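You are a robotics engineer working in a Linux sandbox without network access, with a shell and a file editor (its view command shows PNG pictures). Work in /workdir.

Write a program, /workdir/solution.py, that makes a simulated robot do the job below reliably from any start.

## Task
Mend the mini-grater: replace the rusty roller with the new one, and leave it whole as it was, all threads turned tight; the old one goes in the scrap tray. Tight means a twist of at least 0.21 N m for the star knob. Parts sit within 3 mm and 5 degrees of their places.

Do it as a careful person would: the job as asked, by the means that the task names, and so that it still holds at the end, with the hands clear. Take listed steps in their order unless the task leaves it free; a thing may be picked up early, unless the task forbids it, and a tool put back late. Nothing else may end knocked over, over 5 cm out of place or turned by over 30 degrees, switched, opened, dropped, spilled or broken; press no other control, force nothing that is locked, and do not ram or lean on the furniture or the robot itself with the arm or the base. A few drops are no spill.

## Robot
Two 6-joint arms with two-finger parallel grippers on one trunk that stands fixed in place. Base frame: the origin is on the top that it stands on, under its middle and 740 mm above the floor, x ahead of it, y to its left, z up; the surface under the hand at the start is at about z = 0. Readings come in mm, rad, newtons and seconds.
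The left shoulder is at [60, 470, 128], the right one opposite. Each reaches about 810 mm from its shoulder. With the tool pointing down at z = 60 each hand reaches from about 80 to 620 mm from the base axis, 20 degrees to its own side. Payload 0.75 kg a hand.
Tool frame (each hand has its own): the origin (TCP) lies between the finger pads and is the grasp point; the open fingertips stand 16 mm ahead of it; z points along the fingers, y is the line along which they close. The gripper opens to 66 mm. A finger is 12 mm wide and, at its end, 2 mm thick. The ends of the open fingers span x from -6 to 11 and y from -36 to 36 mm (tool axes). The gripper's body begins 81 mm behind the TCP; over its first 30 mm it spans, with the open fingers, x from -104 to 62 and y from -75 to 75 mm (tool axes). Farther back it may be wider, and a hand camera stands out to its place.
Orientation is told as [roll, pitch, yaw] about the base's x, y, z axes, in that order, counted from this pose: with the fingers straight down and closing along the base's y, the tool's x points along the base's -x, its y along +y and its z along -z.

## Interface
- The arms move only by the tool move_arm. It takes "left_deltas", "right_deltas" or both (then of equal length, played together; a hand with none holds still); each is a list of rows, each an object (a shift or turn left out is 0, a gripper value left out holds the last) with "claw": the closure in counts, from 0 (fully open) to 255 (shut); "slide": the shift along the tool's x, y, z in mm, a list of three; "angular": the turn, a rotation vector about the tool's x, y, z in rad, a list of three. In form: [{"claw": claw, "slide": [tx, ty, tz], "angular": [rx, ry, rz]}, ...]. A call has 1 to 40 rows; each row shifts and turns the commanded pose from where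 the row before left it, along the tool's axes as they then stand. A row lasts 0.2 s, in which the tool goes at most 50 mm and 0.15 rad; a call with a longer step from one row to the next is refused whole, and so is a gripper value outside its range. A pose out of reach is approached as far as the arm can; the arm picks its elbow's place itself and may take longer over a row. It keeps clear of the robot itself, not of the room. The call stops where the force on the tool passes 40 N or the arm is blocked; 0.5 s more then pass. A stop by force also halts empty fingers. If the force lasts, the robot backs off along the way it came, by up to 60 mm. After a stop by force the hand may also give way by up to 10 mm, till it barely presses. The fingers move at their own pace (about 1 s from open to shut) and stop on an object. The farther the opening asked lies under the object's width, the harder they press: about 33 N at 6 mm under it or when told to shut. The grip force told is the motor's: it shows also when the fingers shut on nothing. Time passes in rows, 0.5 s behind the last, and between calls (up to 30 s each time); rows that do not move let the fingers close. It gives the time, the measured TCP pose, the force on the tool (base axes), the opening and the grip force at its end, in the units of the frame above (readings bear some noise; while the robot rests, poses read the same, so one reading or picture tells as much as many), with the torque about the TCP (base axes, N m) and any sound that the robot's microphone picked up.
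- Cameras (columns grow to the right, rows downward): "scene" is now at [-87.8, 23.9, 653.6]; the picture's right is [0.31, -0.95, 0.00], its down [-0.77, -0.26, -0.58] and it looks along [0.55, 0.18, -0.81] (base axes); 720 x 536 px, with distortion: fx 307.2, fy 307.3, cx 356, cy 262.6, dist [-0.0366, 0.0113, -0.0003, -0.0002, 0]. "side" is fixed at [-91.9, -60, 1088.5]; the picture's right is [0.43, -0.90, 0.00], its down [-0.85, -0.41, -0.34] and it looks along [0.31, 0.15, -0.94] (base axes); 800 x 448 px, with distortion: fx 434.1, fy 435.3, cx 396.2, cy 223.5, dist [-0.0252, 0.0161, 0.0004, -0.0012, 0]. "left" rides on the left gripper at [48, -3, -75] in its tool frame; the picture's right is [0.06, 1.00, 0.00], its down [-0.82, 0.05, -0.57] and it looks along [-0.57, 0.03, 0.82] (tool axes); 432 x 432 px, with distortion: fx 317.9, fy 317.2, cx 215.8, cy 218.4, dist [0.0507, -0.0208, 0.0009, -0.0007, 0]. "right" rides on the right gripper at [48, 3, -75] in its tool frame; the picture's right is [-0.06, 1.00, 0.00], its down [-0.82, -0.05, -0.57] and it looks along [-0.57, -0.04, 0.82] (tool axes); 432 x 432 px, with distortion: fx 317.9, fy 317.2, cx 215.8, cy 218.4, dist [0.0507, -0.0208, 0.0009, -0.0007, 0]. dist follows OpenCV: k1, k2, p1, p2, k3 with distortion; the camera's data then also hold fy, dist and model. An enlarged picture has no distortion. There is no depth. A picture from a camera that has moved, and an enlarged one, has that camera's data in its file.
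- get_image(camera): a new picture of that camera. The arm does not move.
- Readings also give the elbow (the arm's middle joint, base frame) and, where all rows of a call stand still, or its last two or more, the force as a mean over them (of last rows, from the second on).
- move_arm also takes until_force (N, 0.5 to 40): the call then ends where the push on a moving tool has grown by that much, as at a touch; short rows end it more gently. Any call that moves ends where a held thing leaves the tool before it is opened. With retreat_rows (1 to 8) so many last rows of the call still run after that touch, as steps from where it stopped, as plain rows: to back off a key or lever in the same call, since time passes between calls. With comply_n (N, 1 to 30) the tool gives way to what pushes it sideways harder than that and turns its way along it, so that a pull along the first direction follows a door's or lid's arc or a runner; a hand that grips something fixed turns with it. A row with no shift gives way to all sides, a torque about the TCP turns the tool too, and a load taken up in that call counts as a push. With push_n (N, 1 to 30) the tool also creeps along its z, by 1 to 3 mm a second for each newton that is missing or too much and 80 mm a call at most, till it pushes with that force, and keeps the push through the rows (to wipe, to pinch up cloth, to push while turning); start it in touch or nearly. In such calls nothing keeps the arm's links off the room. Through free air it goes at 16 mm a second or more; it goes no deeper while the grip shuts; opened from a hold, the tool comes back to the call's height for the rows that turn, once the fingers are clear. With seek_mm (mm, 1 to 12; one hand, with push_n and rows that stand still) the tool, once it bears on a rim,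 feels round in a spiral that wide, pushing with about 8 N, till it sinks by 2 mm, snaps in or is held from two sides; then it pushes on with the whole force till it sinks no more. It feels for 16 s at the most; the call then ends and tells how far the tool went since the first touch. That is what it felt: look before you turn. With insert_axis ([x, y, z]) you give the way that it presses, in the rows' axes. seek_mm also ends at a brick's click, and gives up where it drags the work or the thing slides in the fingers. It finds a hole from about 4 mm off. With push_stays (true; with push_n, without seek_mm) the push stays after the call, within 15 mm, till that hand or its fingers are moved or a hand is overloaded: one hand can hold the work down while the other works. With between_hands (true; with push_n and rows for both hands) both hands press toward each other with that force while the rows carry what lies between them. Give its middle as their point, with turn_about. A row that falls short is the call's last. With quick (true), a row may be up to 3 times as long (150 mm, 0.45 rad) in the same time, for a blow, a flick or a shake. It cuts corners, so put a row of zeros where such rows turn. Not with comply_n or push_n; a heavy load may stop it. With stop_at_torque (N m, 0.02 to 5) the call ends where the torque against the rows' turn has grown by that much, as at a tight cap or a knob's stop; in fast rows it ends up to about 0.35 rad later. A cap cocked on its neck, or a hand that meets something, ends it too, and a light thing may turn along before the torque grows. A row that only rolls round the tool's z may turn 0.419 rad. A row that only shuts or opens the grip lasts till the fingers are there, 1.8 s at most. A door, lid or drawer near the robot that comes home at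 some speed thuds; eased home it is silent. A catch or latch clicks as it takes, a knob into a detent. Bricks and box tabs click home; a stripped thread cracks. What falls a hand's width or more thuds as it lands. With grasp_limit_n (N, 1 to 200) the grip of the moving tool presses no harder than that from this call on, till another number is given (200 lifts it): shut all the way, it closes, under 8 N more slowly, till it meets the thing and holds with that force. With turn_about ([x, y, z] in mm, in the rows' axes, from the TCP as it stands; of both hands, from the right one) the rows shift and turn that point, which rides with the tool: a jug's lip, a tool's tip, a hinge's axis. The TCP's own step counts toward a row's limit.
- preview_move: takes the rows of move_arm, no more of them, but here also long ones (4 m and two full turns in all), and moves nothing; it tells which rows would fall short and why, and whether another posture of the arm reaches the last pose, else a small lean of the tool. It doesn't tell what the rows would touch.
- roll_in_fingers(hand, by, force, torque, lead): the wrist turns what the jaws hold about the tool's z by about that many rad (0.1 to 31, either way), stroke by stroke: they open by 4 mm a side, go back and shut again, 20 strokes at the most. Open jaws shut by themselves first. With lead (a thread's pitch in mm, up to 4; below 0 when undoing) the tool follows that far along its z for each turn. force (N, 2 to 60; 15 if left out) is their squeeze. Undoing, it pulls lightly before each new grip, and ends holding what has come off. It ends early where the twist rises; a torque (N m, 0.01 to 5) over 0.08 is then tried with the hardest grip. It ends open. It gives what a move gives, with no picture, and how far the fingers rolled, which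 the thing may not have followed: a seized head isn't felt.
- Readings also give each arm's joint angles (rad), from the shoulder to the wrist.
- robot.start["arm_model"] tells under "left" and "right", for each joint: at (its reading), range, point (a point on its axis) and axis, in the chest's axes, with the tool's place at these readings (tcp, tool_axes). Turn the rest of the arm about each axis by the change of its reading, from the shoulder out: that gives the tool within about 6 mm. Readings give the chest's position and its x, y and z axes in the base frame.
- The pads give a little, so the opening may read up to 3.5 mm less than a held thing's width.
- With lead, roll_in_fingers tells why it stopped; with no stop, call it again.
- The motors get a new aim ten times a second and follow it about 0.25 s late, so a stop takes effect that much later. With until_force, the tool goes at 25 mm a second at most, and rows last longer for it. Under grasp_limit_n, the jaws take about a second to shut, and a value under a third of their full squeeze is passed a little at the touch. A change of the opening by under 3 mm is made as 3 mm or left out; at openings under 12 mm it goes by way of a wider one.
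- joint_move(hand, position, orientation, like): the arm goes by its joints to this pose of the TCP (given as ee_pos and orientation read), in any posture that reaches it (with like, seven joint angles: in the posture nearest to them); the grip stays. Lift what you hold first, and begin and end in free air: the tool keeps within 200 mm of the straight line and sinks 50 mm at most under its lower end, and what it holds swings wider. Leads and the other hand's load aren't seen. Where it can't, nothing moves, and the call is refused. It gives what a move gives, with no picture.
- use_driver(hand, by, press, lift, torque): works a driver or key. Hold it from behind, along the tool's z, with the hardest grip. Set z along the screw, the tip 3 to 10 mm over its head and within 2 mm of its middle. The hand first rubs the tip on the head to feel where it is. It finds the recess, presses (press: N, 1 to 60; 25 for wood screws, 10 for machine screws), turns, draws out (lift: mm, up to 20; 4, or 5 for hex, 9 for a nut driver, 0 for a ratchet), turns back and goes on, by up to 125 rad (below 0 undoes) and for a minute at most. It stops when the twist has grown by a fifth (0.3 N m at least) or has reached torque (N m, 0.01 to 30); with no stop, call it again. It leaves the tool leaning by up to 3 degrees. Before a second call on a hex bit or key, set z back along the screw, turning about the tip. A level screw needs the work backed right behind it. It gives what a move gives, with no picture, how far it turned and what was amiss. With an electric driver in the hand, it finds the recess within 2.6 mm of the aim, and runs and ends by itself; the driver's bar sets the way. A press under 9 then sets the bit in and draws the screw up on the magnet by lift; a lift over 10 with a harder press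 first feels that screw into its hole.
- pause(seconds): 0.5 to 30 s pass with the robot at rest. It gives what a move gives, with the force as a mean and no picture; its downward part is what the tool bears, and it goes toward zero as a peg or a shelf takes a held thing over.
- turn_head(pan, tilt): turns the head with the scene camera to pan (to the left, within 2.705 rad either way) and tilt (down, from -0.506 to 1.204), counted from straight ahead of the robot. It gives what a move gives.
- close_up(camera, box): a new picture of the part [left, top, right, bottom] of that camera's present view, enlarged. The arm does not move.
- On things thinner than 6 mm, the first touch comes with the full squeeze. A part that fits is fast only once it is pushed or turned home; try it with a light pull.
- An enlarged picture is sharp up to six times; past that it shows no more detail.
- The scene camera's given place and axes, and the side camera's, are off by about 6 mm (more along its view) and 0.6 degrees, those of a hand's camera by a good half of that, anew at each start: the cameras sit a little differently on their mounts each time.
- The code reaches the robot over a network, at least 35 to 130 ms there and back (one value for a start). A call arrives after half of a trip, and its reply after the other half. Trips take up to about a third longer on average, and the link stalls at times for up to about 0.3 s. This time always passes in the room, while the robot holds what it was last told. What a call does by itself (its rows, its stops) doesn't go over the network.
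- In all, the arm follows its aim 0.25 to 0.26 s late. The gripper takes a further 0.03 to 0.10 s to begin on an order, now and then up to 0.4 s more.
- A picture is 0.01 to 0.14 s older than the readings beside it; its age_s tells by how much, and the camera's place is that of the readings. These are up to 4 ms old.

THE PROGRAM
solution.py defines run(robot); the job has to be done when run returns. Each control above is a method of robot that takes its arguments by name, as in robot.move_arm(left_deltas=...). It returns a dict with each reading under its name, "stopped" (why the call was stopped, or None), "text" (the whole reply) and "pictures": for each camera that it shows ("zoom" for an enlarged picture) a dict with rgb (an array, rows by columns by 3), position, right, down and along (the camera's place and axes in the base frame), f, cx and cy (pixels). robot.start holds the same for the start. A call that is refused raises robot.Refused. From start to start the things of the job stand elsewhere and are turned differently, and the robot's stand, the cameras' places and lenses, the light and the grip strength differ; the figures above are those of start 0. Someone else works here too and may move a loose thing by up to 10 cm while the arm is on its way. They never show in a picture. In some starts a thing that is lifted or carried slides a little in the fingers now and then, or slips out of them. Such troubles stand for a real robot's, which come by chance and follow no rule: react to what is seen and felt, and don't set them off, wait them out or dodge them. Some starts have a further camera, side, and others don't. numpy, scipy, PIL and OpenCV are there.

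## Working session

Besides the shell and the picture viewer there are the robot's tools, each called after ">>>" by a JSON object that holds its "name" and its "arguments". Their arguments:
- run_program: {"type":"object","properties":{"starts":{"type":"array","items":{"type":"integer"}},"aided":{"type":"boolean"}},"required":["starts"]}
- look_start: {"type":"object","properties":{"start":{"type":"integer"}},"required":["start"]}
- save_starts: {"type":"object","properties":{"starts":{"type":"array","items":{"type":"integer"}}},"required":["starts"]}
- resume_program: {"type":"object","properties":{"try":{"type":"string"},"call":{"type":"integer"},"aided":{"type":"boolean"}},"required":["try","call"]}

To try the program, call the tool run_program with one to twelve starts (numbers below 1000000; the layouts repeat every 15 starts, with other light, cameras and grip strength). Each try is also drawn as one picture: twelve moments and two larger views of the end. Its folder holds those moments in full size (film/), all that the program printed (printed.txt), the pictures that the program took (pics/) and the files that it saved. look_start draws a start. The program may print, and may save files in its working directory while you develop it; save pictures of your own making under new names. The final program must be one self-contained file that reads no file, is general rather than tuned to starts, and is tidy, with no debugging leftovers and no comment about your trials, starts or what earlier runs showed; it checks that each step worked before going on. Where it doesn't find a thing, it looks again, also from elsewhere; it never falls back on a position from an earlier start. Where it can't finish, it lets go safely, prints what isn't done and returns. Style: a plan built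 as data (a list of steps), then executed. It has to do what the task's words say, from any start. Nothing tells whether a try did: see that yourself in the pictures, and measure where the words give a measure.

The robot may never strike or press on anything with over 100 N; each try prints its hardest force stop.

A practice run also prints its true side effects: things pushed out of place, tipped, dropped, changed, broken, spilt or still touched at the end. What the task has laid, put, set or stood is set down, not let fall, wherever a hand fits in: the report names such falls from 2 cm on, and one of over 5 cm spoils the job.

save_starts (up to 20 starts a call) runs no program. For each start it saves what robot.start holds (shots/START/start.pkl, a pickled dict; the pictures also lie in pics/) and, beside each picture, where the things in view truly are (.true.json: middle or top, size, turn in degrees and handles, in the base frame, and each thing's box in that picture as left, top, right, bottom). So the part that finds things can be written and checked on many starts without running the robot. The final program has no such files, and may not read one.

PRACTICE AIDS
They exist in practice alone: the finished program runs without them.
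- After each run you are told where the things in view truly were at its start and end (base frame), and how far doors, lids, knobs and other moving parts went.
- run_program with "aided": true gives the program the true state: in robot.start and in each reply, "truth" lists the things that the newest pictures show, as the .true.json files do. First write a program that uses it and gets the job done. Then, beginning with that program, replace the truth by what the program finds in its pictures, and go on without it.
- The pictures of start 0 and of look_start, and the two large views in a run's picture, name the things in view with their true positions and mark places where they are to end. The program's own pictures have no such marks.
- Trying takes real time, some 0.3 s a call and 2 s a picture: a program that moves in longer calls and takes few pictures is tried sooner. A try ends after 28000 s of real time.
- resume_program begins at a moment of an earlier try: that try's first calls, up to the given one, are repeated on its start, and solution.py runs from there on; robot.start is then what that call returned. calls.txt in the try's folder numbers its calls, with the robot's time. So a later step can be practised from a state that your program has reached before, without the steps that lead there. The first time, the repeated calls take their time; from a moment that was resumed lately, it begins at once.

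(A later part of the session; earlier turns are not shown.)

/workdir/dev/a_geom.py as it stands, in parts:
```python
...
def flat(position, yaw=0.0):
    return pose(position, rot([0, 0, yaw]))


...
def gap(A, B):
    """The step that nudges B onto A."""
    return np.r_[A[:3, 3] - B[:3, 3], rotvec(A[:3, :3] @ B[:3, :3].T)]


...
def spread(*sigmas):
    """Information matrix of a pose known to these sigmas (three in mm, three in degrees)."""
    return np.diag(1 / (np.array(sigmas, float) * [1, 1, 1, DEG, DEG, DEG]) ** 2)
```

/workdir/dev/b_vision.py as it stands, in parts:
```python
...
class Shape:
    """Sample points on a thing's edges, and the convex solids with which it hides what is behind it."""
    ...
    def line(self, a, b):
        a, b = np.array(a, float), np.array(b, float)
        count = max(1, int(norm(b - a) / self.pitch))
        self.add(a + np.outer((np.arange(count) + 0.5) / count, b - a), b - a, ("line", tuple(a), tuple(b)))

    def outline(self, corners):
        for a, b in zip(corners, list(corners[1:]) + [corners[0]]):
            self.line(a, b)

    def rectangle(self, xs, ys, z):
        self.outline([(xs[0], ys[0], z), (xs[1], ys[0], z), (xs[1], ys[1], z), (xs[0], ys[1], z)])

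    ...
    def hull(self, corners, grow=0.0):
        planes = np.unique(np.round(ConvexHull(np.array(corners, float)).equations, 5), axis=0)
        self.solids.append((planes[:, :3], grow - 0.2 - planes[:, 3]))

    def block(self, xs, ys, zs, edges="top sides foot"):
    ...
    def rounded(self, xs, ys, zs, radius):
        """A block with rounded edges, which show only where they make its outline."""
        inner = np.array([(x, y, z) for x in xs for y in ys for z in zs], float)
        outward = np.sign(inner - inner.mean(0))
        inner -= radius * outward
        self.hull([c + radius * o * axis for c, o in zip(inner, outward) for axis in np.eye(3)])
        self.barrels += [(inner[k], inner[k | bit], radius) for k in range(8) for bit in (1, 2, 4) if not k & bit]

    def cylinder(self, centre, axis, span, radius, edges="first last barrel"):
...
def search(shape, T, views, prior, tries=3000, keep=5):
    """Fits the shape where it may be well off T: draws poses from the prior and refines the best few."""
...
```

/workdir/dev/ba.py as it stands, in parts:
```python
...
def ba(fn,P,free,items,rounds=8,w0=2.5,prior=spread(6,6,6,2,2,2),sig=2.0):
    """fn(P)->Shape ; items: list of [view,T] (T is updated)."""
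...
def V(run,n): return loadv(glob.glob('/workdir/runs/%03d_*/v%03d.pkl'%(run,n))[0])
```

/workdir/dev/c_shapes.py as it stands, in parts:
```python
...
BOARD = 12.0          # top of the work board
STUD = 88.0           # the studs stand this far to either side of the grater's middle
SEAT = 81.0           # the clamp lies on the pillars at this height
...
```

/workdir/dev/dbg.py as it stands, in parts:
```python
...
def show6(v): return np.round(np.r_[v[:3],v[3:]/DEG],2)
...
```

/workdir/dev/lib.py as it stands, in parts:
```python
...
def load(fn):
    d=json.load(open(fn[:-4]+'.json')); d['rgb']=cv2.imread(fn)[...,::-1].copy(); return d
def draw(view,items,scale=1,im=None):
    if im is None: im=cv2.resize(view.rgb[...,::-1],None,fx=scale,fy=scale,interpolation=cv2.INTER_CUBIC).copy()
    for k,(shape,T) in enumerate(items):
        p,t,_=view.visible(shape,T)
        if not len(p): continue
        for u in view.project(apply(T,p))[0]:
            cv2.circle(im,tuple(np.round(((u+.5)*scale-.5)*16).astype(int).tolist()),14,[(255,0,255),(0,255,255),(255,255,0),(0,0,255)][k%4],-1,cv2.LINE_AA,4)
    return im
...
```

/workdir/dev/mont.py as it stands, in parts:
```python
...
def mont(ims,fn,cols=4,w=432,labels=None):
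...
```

View /workdir/pics/m1.png

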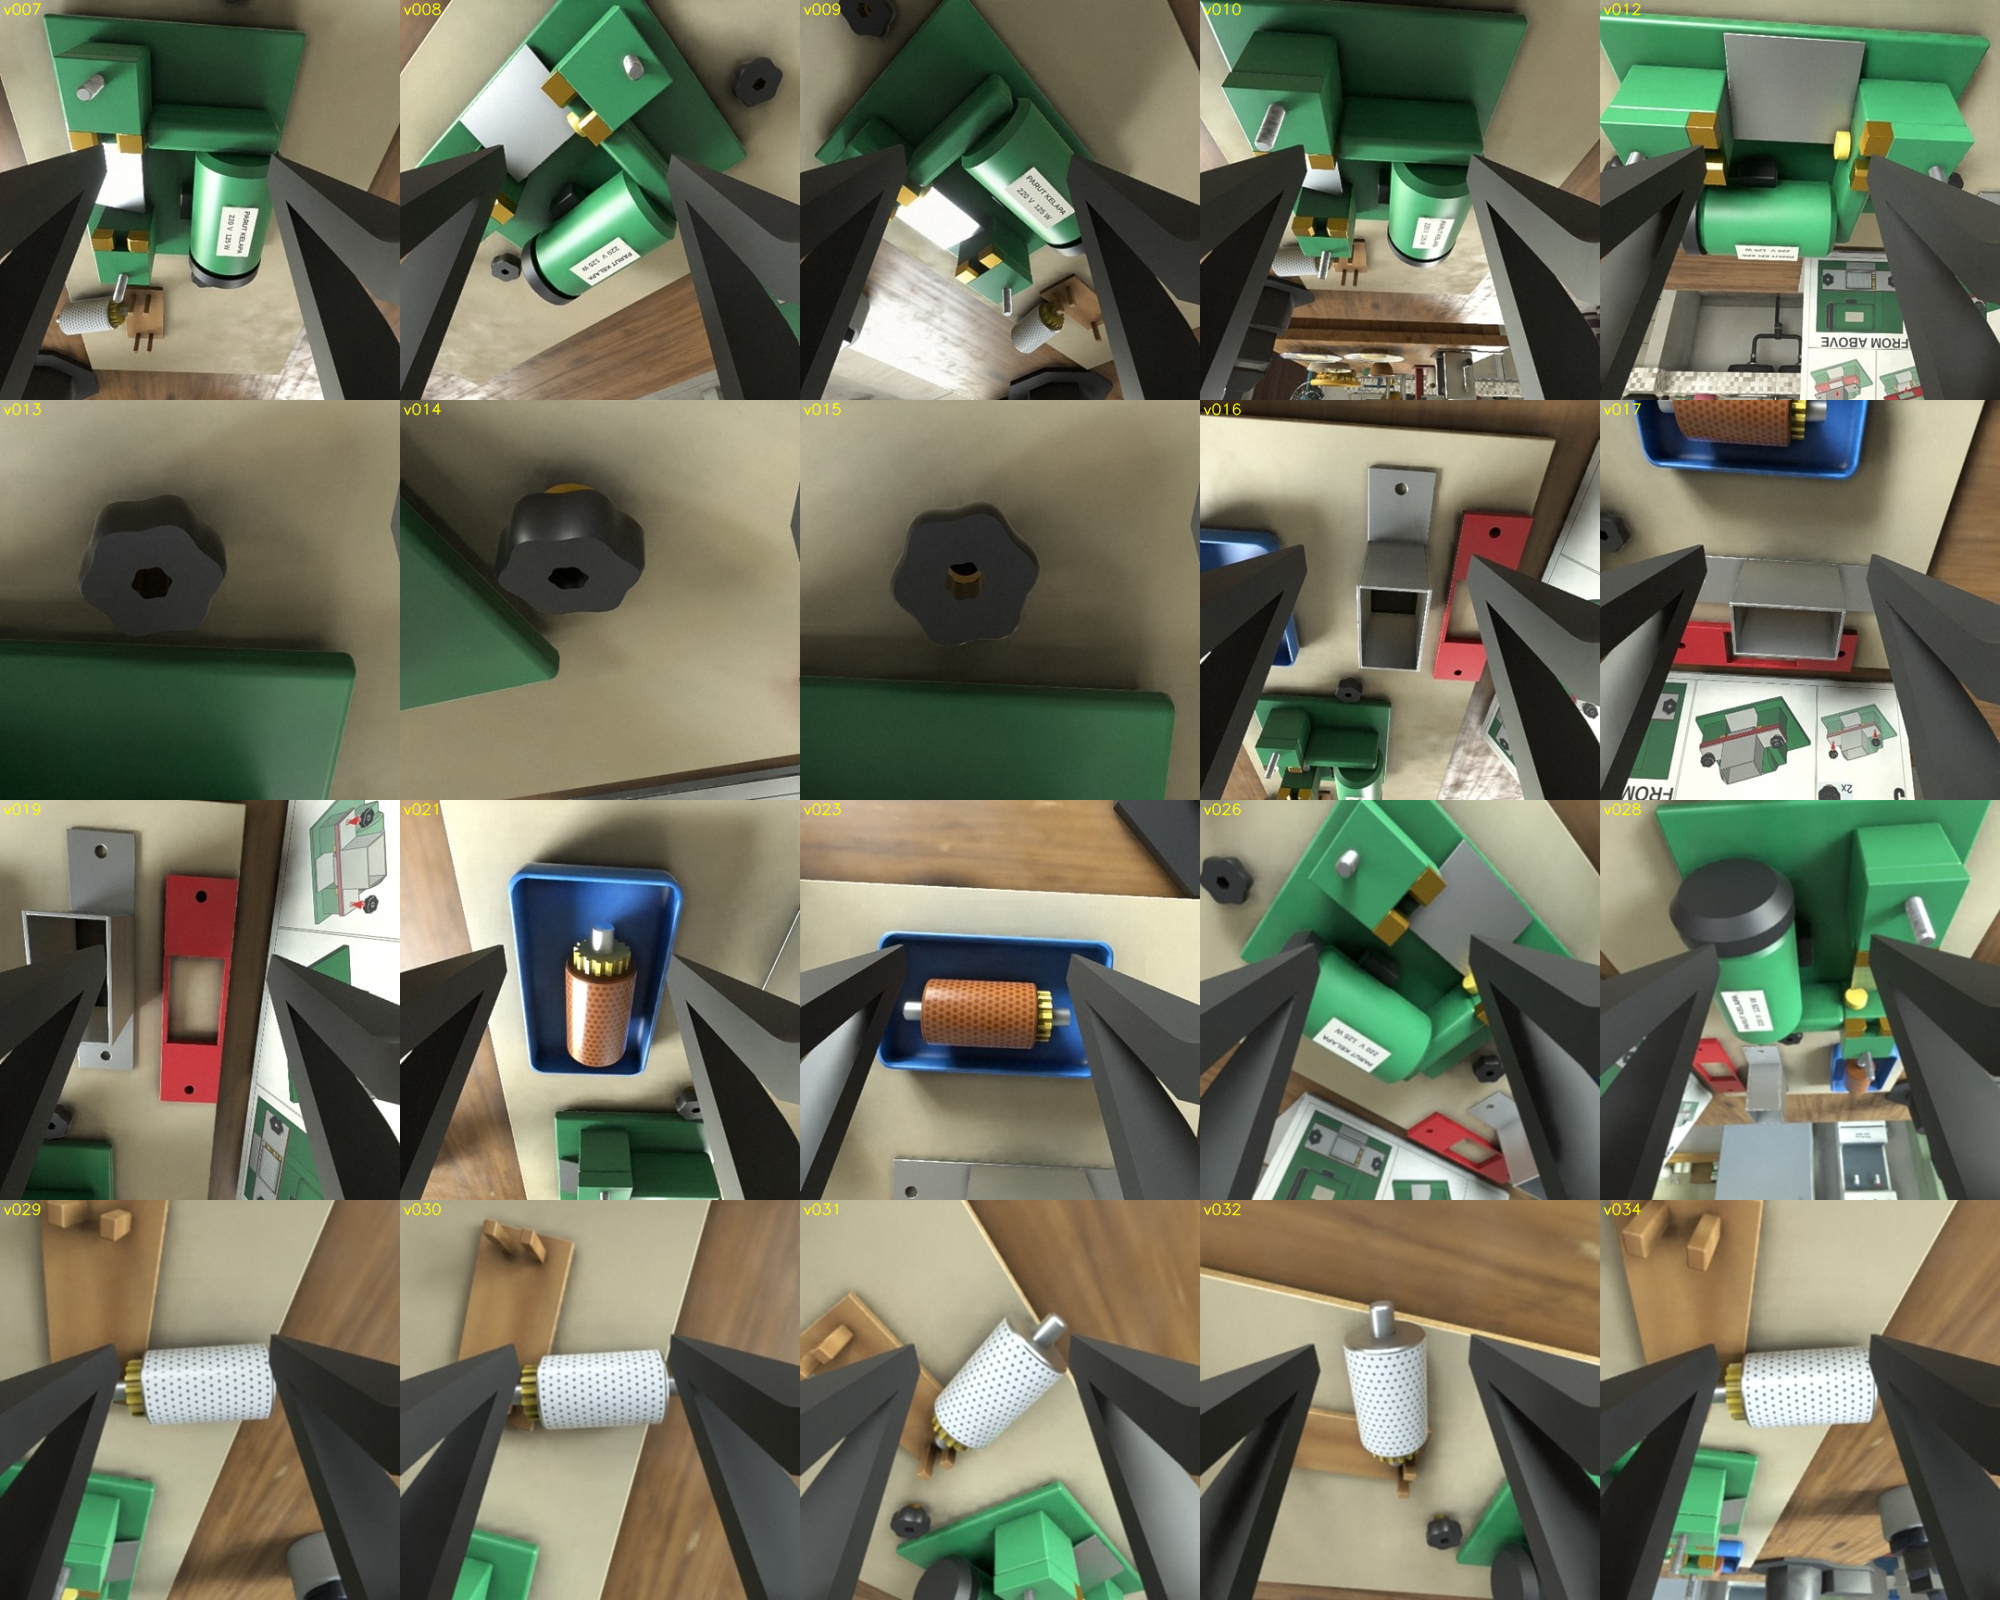

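View /workdir/pics/m.png

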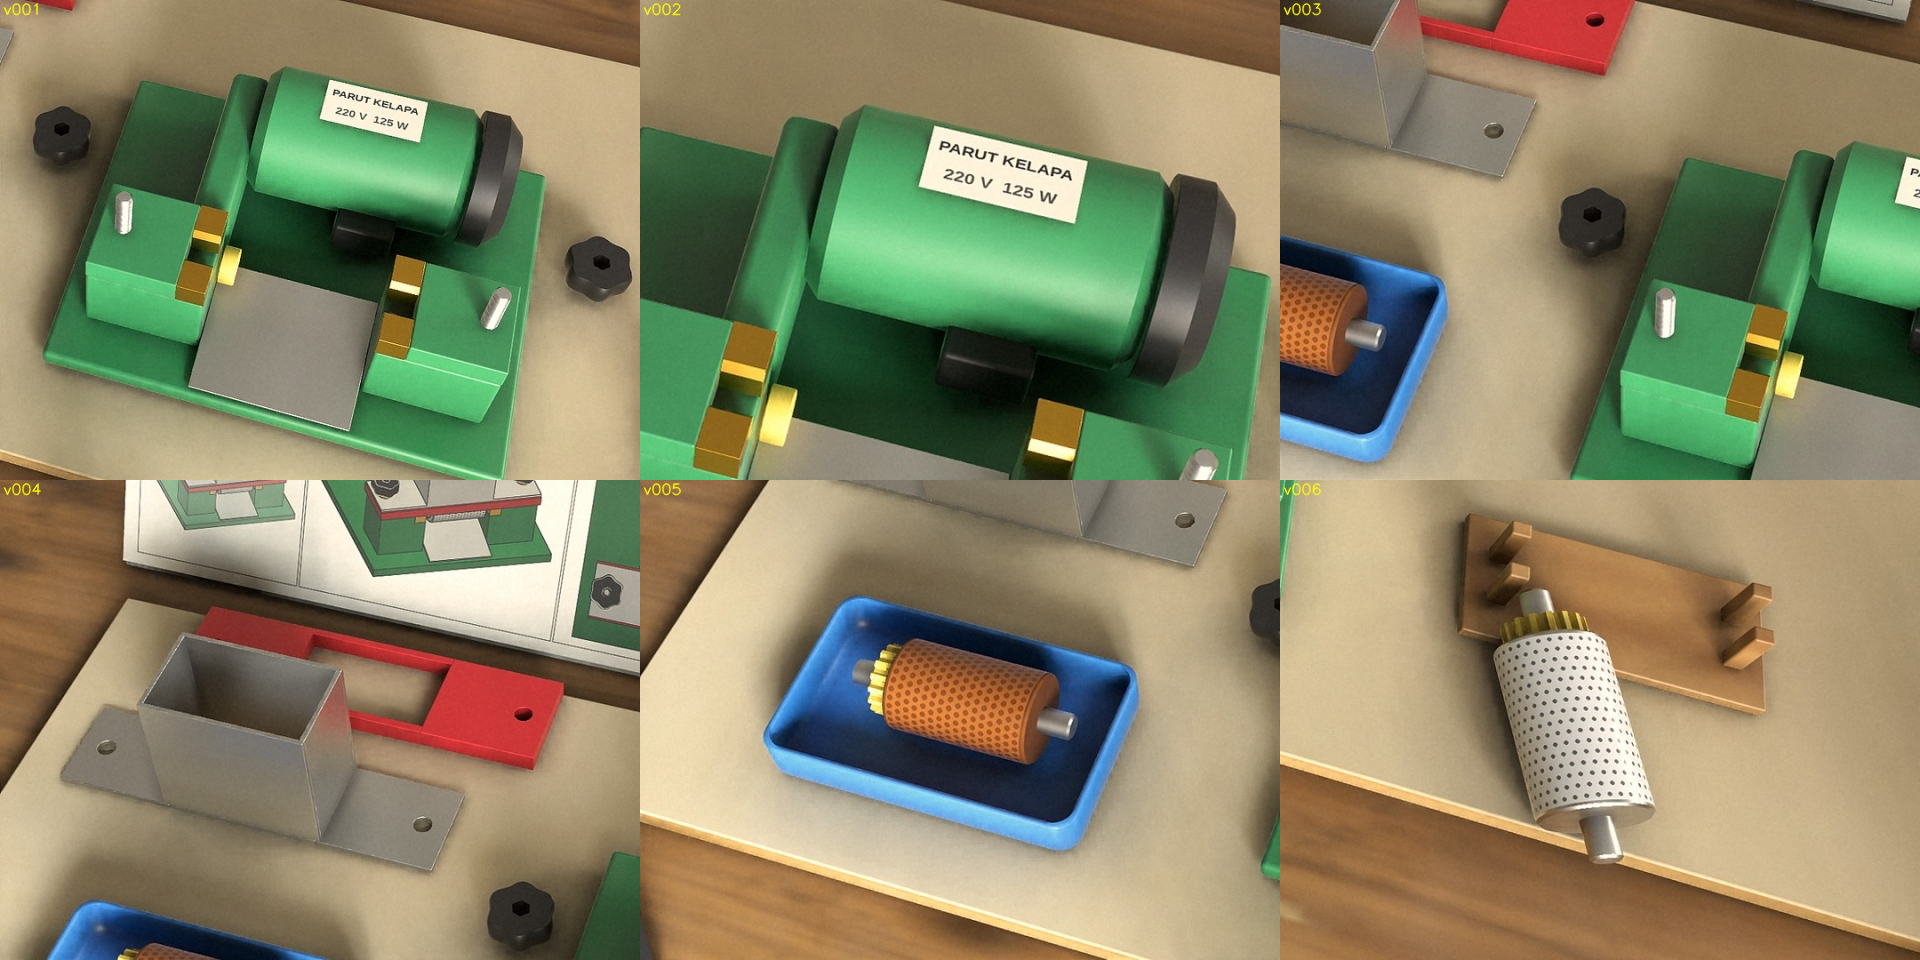

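```bash
cd /workdir; cat > dev/t6.py <<'EOF'
exec(open('/workdir/dev/ba.py').read())
PF=dict(bx0=-50,bx1=135,by=115,bz=24,br=3,px=24,py0=41,py1=55,py2=100,pz=68,sx=6.3,ch=3,cz=4,sr=4,sz=107,cx0=-48.4,cz0=30,cx1=16.5,cz1=45,cy=40,
 mx=95,mz=62,mr=34,my0=-54,my1=36,kr=35,ky0=-70,ky1=-60,lx0=82,lx1=108,ly0=-32,ly1=12,lz=96.5,gx0=20,gx1=125,gy0=42,gy1=56,gz=80,gr=5,ix=20,iz=56,ir=9,iy=31,pr=3)
def frame(P):
    globals().update({'_'+k:v for k,v in P.items()})
    s=Shape(3)
    s.rounded((_bx0,_bx1),(-_by,_by),(BOARD,_bz),_br)
    for k in (1,-1):
        s.rounded((-_px,_px),sorted((k*_py0,k*_py2)),(_bz-4,_pz+3),_pr)
        s.block((-_px,_px),sorted((k*_py1,k*_py2)),(_pz,SEAT),"top sides")
        for j in (1,-1):
            prof=[(j*_px,_pz),(j*_px,SEAT),(j*(_sx+_ch),SEAT),(j*_sx,SEAT-_cz),(j*_sx,_pz)]
            s.hull([(x,k*y,z) for x,z in prof for y in (_py0,_py1)])
            s.outline([(x,k*_py0,z) for x,z in prof])
            for x,z in prof[:4]: s.line((x,k*_py0,z),(x,k*_py1,z))
        s.cylinder((0,k*STUD,0),2,(SEAT,_sz),_sr,"barrel")
    c=[(_cx0,-_cy,_cz0),(_cx1,-_cy,_cz1),(_cx1,_cy,_cz1),(_cx0,_cy,_cz0)]
    s.outline(c); s.hull(c+[(x,y,z-1) for x,y,z in c])
    s.cylinder((_mx,0,_mz),1,(_my0,_my1),_mr)
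    s.cylinder((_mx,0,_mz),1,(-75,42),_mr-6,"")
    s.cylinder((_mx,0,_mz),1,(_ky0,_ky1),_kr)
    s.rectangle((_lx0,_lx1),(_ly0,_ly1),_lz)
    s.rounded((_gx0,_gx1),(_gy0,_gy1),(20,_gz),_gr)
    s.cylinder((_ix,0,_iz),1,(_iy,41),_ir,"first barrel")
    return s
if __name__=='__main__':
    G=flat([265,20,0]); S=frame(PF); ims=[]; items=[]
    L=[(19,1),(19,2)]+[(19,n) for n in (7,8,9,10,11,12,25,26,27,28)]+[(18,n) for n in [30,32,33,34,36,37,38,39,40,41,42,43]]
    for r,n in L:
        v=V(r,n); f=search(S,G,[v],spread(6,6,6,1,1,1) if 'h' not in v.d else spread(2,2,2,.6,.6,.6)); items.append([v,f.T])
    P=ba(frame,PF,[k for k in PF if k not in ('sz',)],items,12,5.0,sig=4); 
    for it in items: it[1]=search(frame(P),it[1],[it[0]],spread(2,2,2,.6,.6,.6)).T
    P=ba(frame,P,[k for k in PF if k not in ('sz',)],items,8,2.5,sig=2); S=frame(P); pickle.dump((P,[T for v,T in items]),open('/tmp/pf.pkl','wb'))
    for v,T in items: ims.append(draw(v,[(S,T)],2))
    print(np.array([show6(gap(T,G)) for v,T in items]).T.round(1))
    mont([ims[k] for k in (0,1,2,5,7,11)],'/workdir/pics/m.png',3,648)
EOF
time python3 dev/t6.py | tail -15
```

```text
bx0=-50.06(0.06) bx1=134.79(0.13) by=115.17(0.07) bz=29.75(0.15) br=8.86(0.08) px=23.68(0.03) py0=41.31(0.03) py1=55.09(0.05) py2=99.85(0.06) pz=67.99(0.12) sx=6.33(0.05) ch=2.61(0.08) cz=3.65(0.13) sr=4.18(0.03) cx0=-47.82(0.07) cz0=29.79(0.13) cx1=16.89(0.06) cz1=45.16(0.13) cy=40.19(0.05) mx=94.65(0.08) mz=60.47(0.10) mr=33.96(0.04) my0=-64.96(0.09) my1=34.18(0.05) kr=34.50(0.07) ky0=-70.07(0.06) ky1=-67.30(0.07) lx0=81.67(0.09) lx1=108.30(0.11) ly0=-40.22(0.08) ly1=10.36(0.08) lz=95.07(0.12) gx0=12.71(0.93) gx1=118.15(0.16) gy0=40.20(0.06) gy1=59.44(0.06) gz=70.03(0.11) gr=0.20(0.05) ix=12.59(0.10) iz=51.24(0.19) ir=9.75(0.08) iy=31.32(0.07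) pr=1.42(0.09)
scores [0.89 0.79 0.84 0.88 0.82 0.83 0.84 0.9  0.81 0.9  0.87 0.71 0.88 0.89 0.86 0.91 0.81 0.94 0.81 0.88 0.82 0.82 0.82 0.87]
bx0=-50.05(0.06) bx1=134.85(0.13) by=115.16(0.07) bz=29.81(0.15) br=8.88(0.08) px=23.68(0.03) py0=41.32(0.03) py1=55.09(0.05) py2=99.84(0.06) pz=67.96(0.12) sx=6.33(0.05) ch=2.61(0.08) cz=3.66(0.13) sr=4.17(0.03) cx0=-47.76(0.07) cz0=29.70(0.13) cx1=16.92(0.06) cz1=45.16(0.13) cy=40.19(0.05) mx=94.60(0.07) mz=60.67(0.10) mr=33.95(0.04) my0=-64.37(0.08) my1=34.22(0.05) kr=34.58(0.07) ky0=-70.03(0.06) ky1=-67.44(0.07) lx0=81.62(0.09) lx1=108.24(0.11) ly0=-40.19(0.08) ly1=10.40(0.08) lz=95.19(0.11) gx0=12.57(0.78) gx1=118.19(0.14) gy0=40.31(0.05) gy1=59.86(0.06) gz=69.80(0.09) gr=0.02(0.02) ix=12.60(0.10) iz=51.24(0.19) ir=9.74(0.08) iy=31.33(0.07) pr=1.41(0.09)
scores [0.88 0.75 0.88 0.88 0.83 0.86 0.84 0.89 0.81 0.91 0.88 0.73 0.87 0.89 0.86 0.88 0.82 0.94 0.82 0.88 0.84 0.83 0.83 0.85]
[[ 4.2  5.   1.3 -0.2  0.1 -0.4 -0.7 -1.1 -1.  -0.9 -0.9 -2.   4.1  0.5 -0.3  0.5  1.1  0.2 -0.4 -0.6 -0.1 -0.2  0.4 -0.9]
 [ 5.4  5.2 -0.3  1.  -1.5 -0.   0.4 -0.2 -0.  -0.1  0.1 -0.6  5.2  0.9  0.9  0.8 -0.4  1.1 -1.2 -0.1 -0.9 -0.4 -1.2 -1.7]
 [ 4.2  3.2 -0.8  0.4  0.  -1.3  0.4 -0.2 -1.3 -0.9 -0.2 -1.1  4.3  0.3  0.4  0.   0.   0.5 -1.2 -0.7 -1.7 -0.9 -1.3  0.2]
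 [-0.3 -0.4  0.   0.2  0.2  0.1 -0.  -0.3 -0.8 -0.4 -1.  -0.7 -0.3  0.3  0.3  0.3  0.2  0.4 -0.8 -0.4 -0.7 -0.4 -0.6 -1.3]
 [-0.4 -0.4 -0.7  0.1  0.  -0.  -0.2  0.1  0.1  0.4  0.3  0.4 -0.4 -0.1 -0.3 -0.1 -0.5 -0.  -0.2  0.3 -0.1  0.3 -0.2  0.2]
 [ 1.   0.9  0.2  0.   0.1  0.   0.1 -0.1  0.   0.  -0.   0.2  1.  -0.   0.3  0.1  0.2  0.1  0.1 -0.   0.1  0.   0.  -0. ]]
real	2m27.467s
user	3m5.116s
sys	0m1.364s
```

View /workdir/pics/m.png

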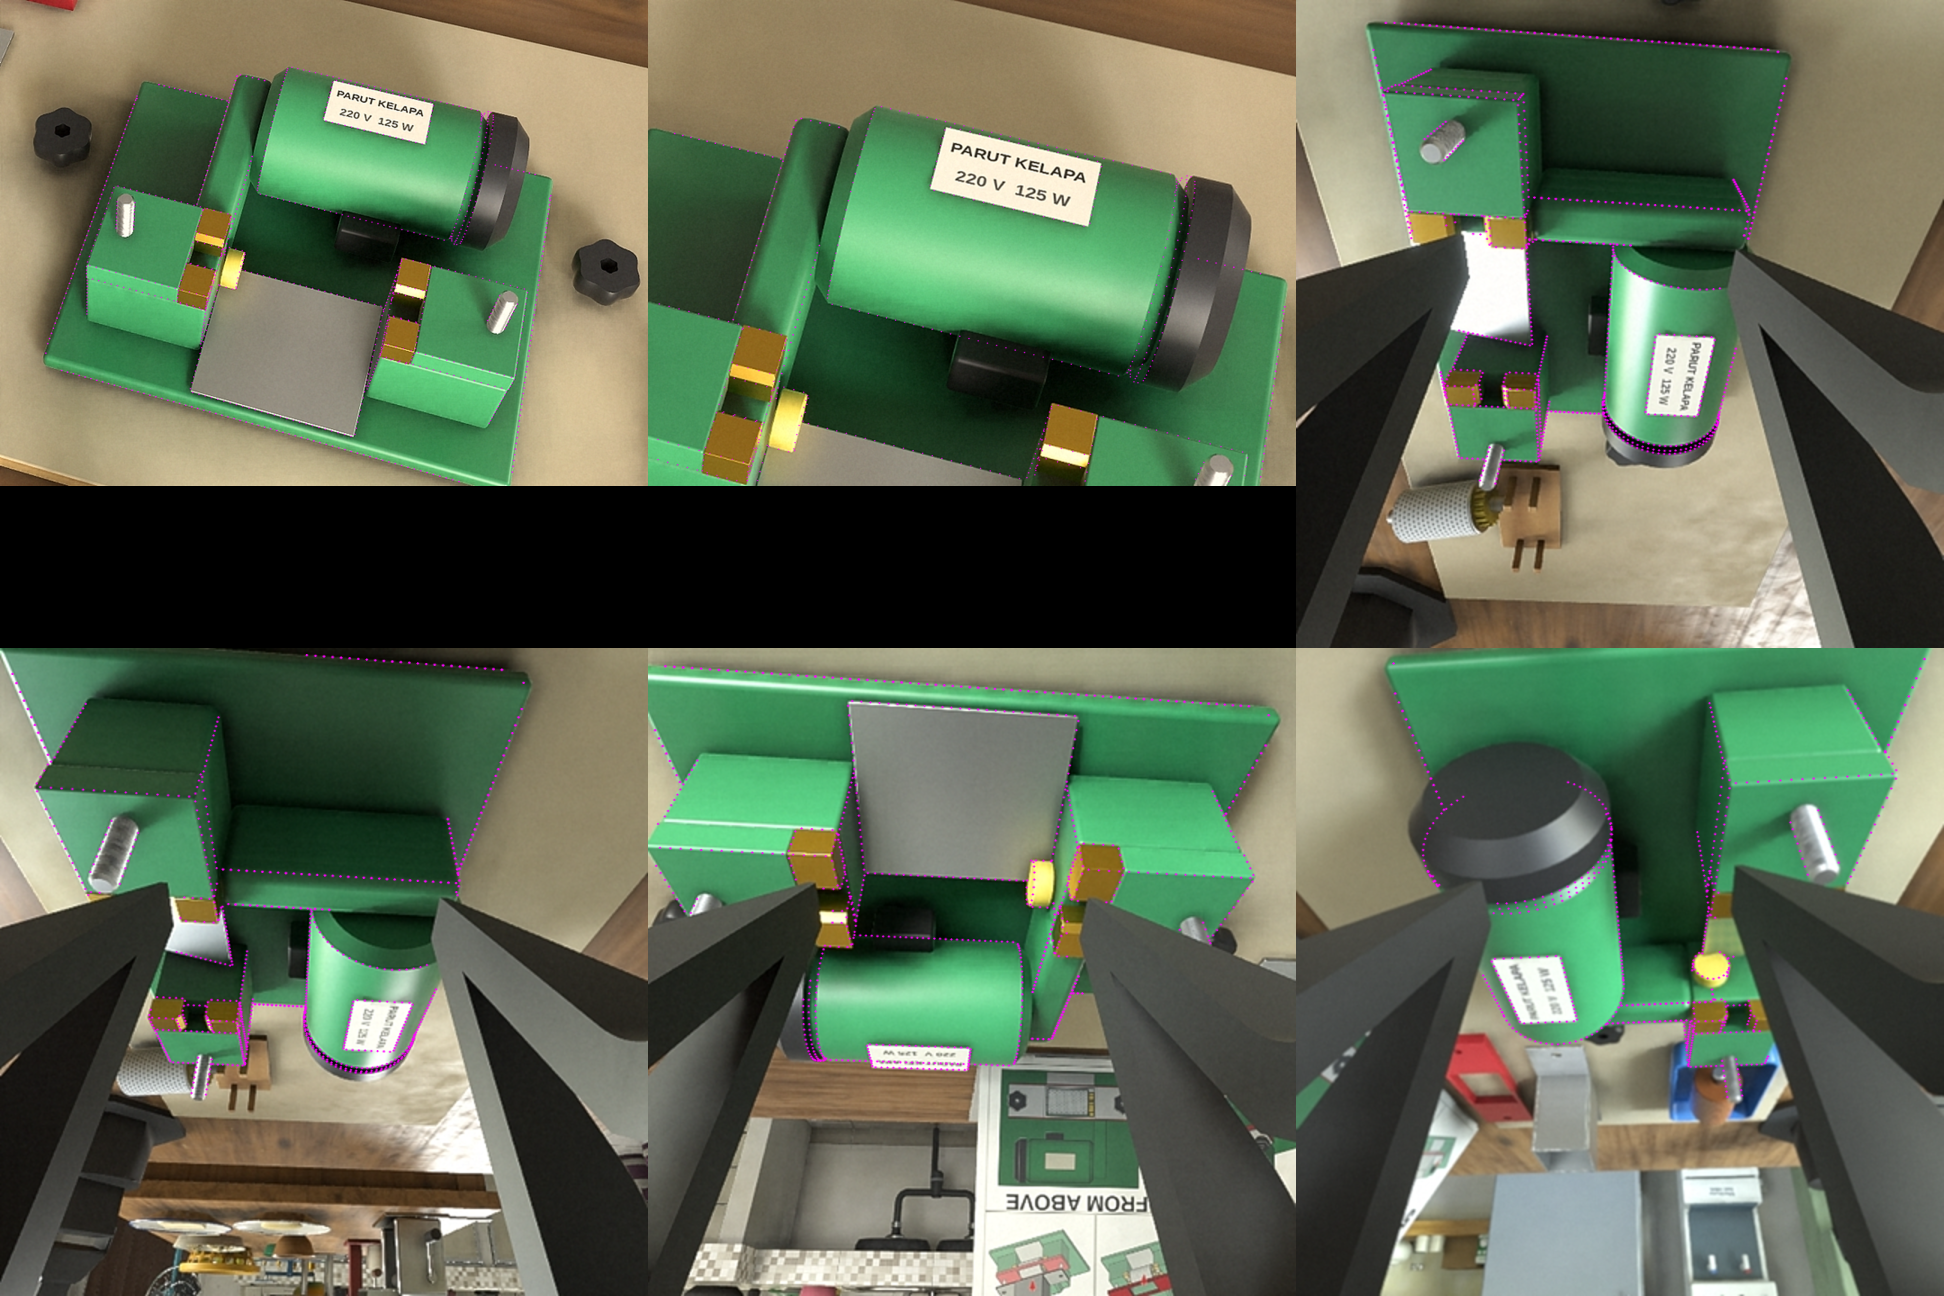

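```bash
cd /workdir; sed -i 's/(-_by,_by),(BOARD,_bz),_br)/(-_by,_by),(_bz0,_bz),_br)/; s/s.cylinder((_mx,0,_mz),1,(-75,42),_mr-6,"")/s.cylinder((_mx,0,_mz),1,(-88,40),_mr-6,"")/' dev/t6.py; cat > dev/t7.py <<'EOF'
__name__='x'; exec(open('/workdir/dev/t6.py').read())
G=flat([265,20,0]); P,Ts=pickle.load(open('/tmp/pf.pkl','rb'))
L=[(19,1),(19,2)]+[(19,n) for n in (7,8,9,10,11,12,25,26,27,28)]+[(18,n) for n in [30,32,33,34,36,37,38,39,40,41,42,43]]
items=[[V(*l),T] for l,T in zip(L,Ts)]
P.update(bz0=17,bz=26,br=2.5,ky0=-82,ky1=-70,kr=36,gr=4,gy0=41,gy1=59,gz=71,gx0=15,pr=2)
P=ba(frame,P,[k for k in P if k not in ('sz','br','gr','gx0','pr')],items,8,3,sig=2); S=frame(P); pickle.dump((P,[T for v,T in items]),open('/tmp/pf2.pkl','wb'))
print(np.array([show6(gap(T,G)) for v,T in items]).T.round(1))
mont([draw(items[k][0],[(S,items[k][1])],2) for k in (1,5,11)],'/workdir/pics/m.png',3,648)
EOF
export OMP_NUM_THREADS=1; time python3 dev/t7.py | tail -15
```

```text
bx0=-50.20(0.07) bx1=134.46(0.14) by=114.95(0.07) bz=25.64(0.12) px=23.69(0.03) py0=41.27(0.03) py1=55.06(0.05) py2=99.86(0.06) pz=68.61(0.12) sx=6.33(0.05) ch=2.61(0.08) cz=3.60(0.13) sr=4.17(0.03) cx0=-47.80(0.07) cz0=29.87(0.14) cx1=16.83(0.07) cz1=45.23(0.13) cy=40.17(0.05) mx=94.51(0.07) mz=60.63(0.10) mr=33.94(0.04) my0=-64.18(0.07) my1=34.15(0.05) kr=34.58(0.06) ky0=-82.00(0.07) ky1=-70.07(0.06) lx0=81.60(0.09) lx1=108.17(0.11) ly0=-40.24(0.08) ly1=10.33(0.08) lz=95.07(0.12) gx1=118.92(0.16) gy0=40.69(0.06) gy1=59.41(0.06) gz=72.71(0.13) ix=12.50(0.10) iz=51.39(0.19) ir=9.74(0.08) iy=31.28(0.07) bz0=17.54(0.15)
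scores [0.93 0.85 0.91 0.91 0.86 0.85 0.86 0.9  0.84 0.9  0.87 0.8  0.91 0.92 0.89 0.92 0.84 0.92 0.88 0.89 0.9  0.84 0.85 0.89]
[[ 4.3  4.8  1.1  0.1  0.6 -0.5 -0.6 -1.2 -0.7 -0.6 -0.4 -1.8  4.2  0.7 -0.2  0.8  1.2  0.5 -0.4 -0.6  0.  -0.1  0.7 -0.2]
 [ 5.3  5.3 -0.   0.9 -1.4  0.5  0.4 -0.2 -0.2 -0.1 -0.1 -0.7  5.2  0.9  0.8  1.  -0.2  1.1 -1.4 -0.2 -1.3 -0.5 -1.3 -1.3]
 [ 4.1  3.6 -0.3  0.2  0.3 -0.7  0.5 -0.  -1.3 -1.   0.1 -1.2  4.3  0.2  0.4  0.2  0.   0.6 -1.  -0.5 -1.6 -0.8 -1.2 -0.6]
 [-0.3 -0.3  0.2  0.1  0.2  0.2 -0.  -0.3 -0.8 -0.4 -1.  -0.9 -0.3  0.3  0.2  0.3  0.3  0.4 -0.8 -0.4 -0.8 -0.4 -0.7 -1. ]
 [-0.4 -0.5 -0.5 -0.2 -0.1  0.1 -0.3 -0.  -0.1  0.3  0.1  0.4 -0.4 -0.3 -0.4 -0.2 -0.5 -0.3 -0.3  0.2 -0.2  0.2 -0.4 -0.2]
 [ 1.   1.   0.2  0.   0.1  0.   0.2 -0.1  0.   0.1  0.   0.1  1.   0.1  0.2  0.2  0.2  0.2  0.  -0.   0.   0.   0.1 -0. ]]
real	0m48.402s
user	0m47.827s
sys	0m0.204s
```

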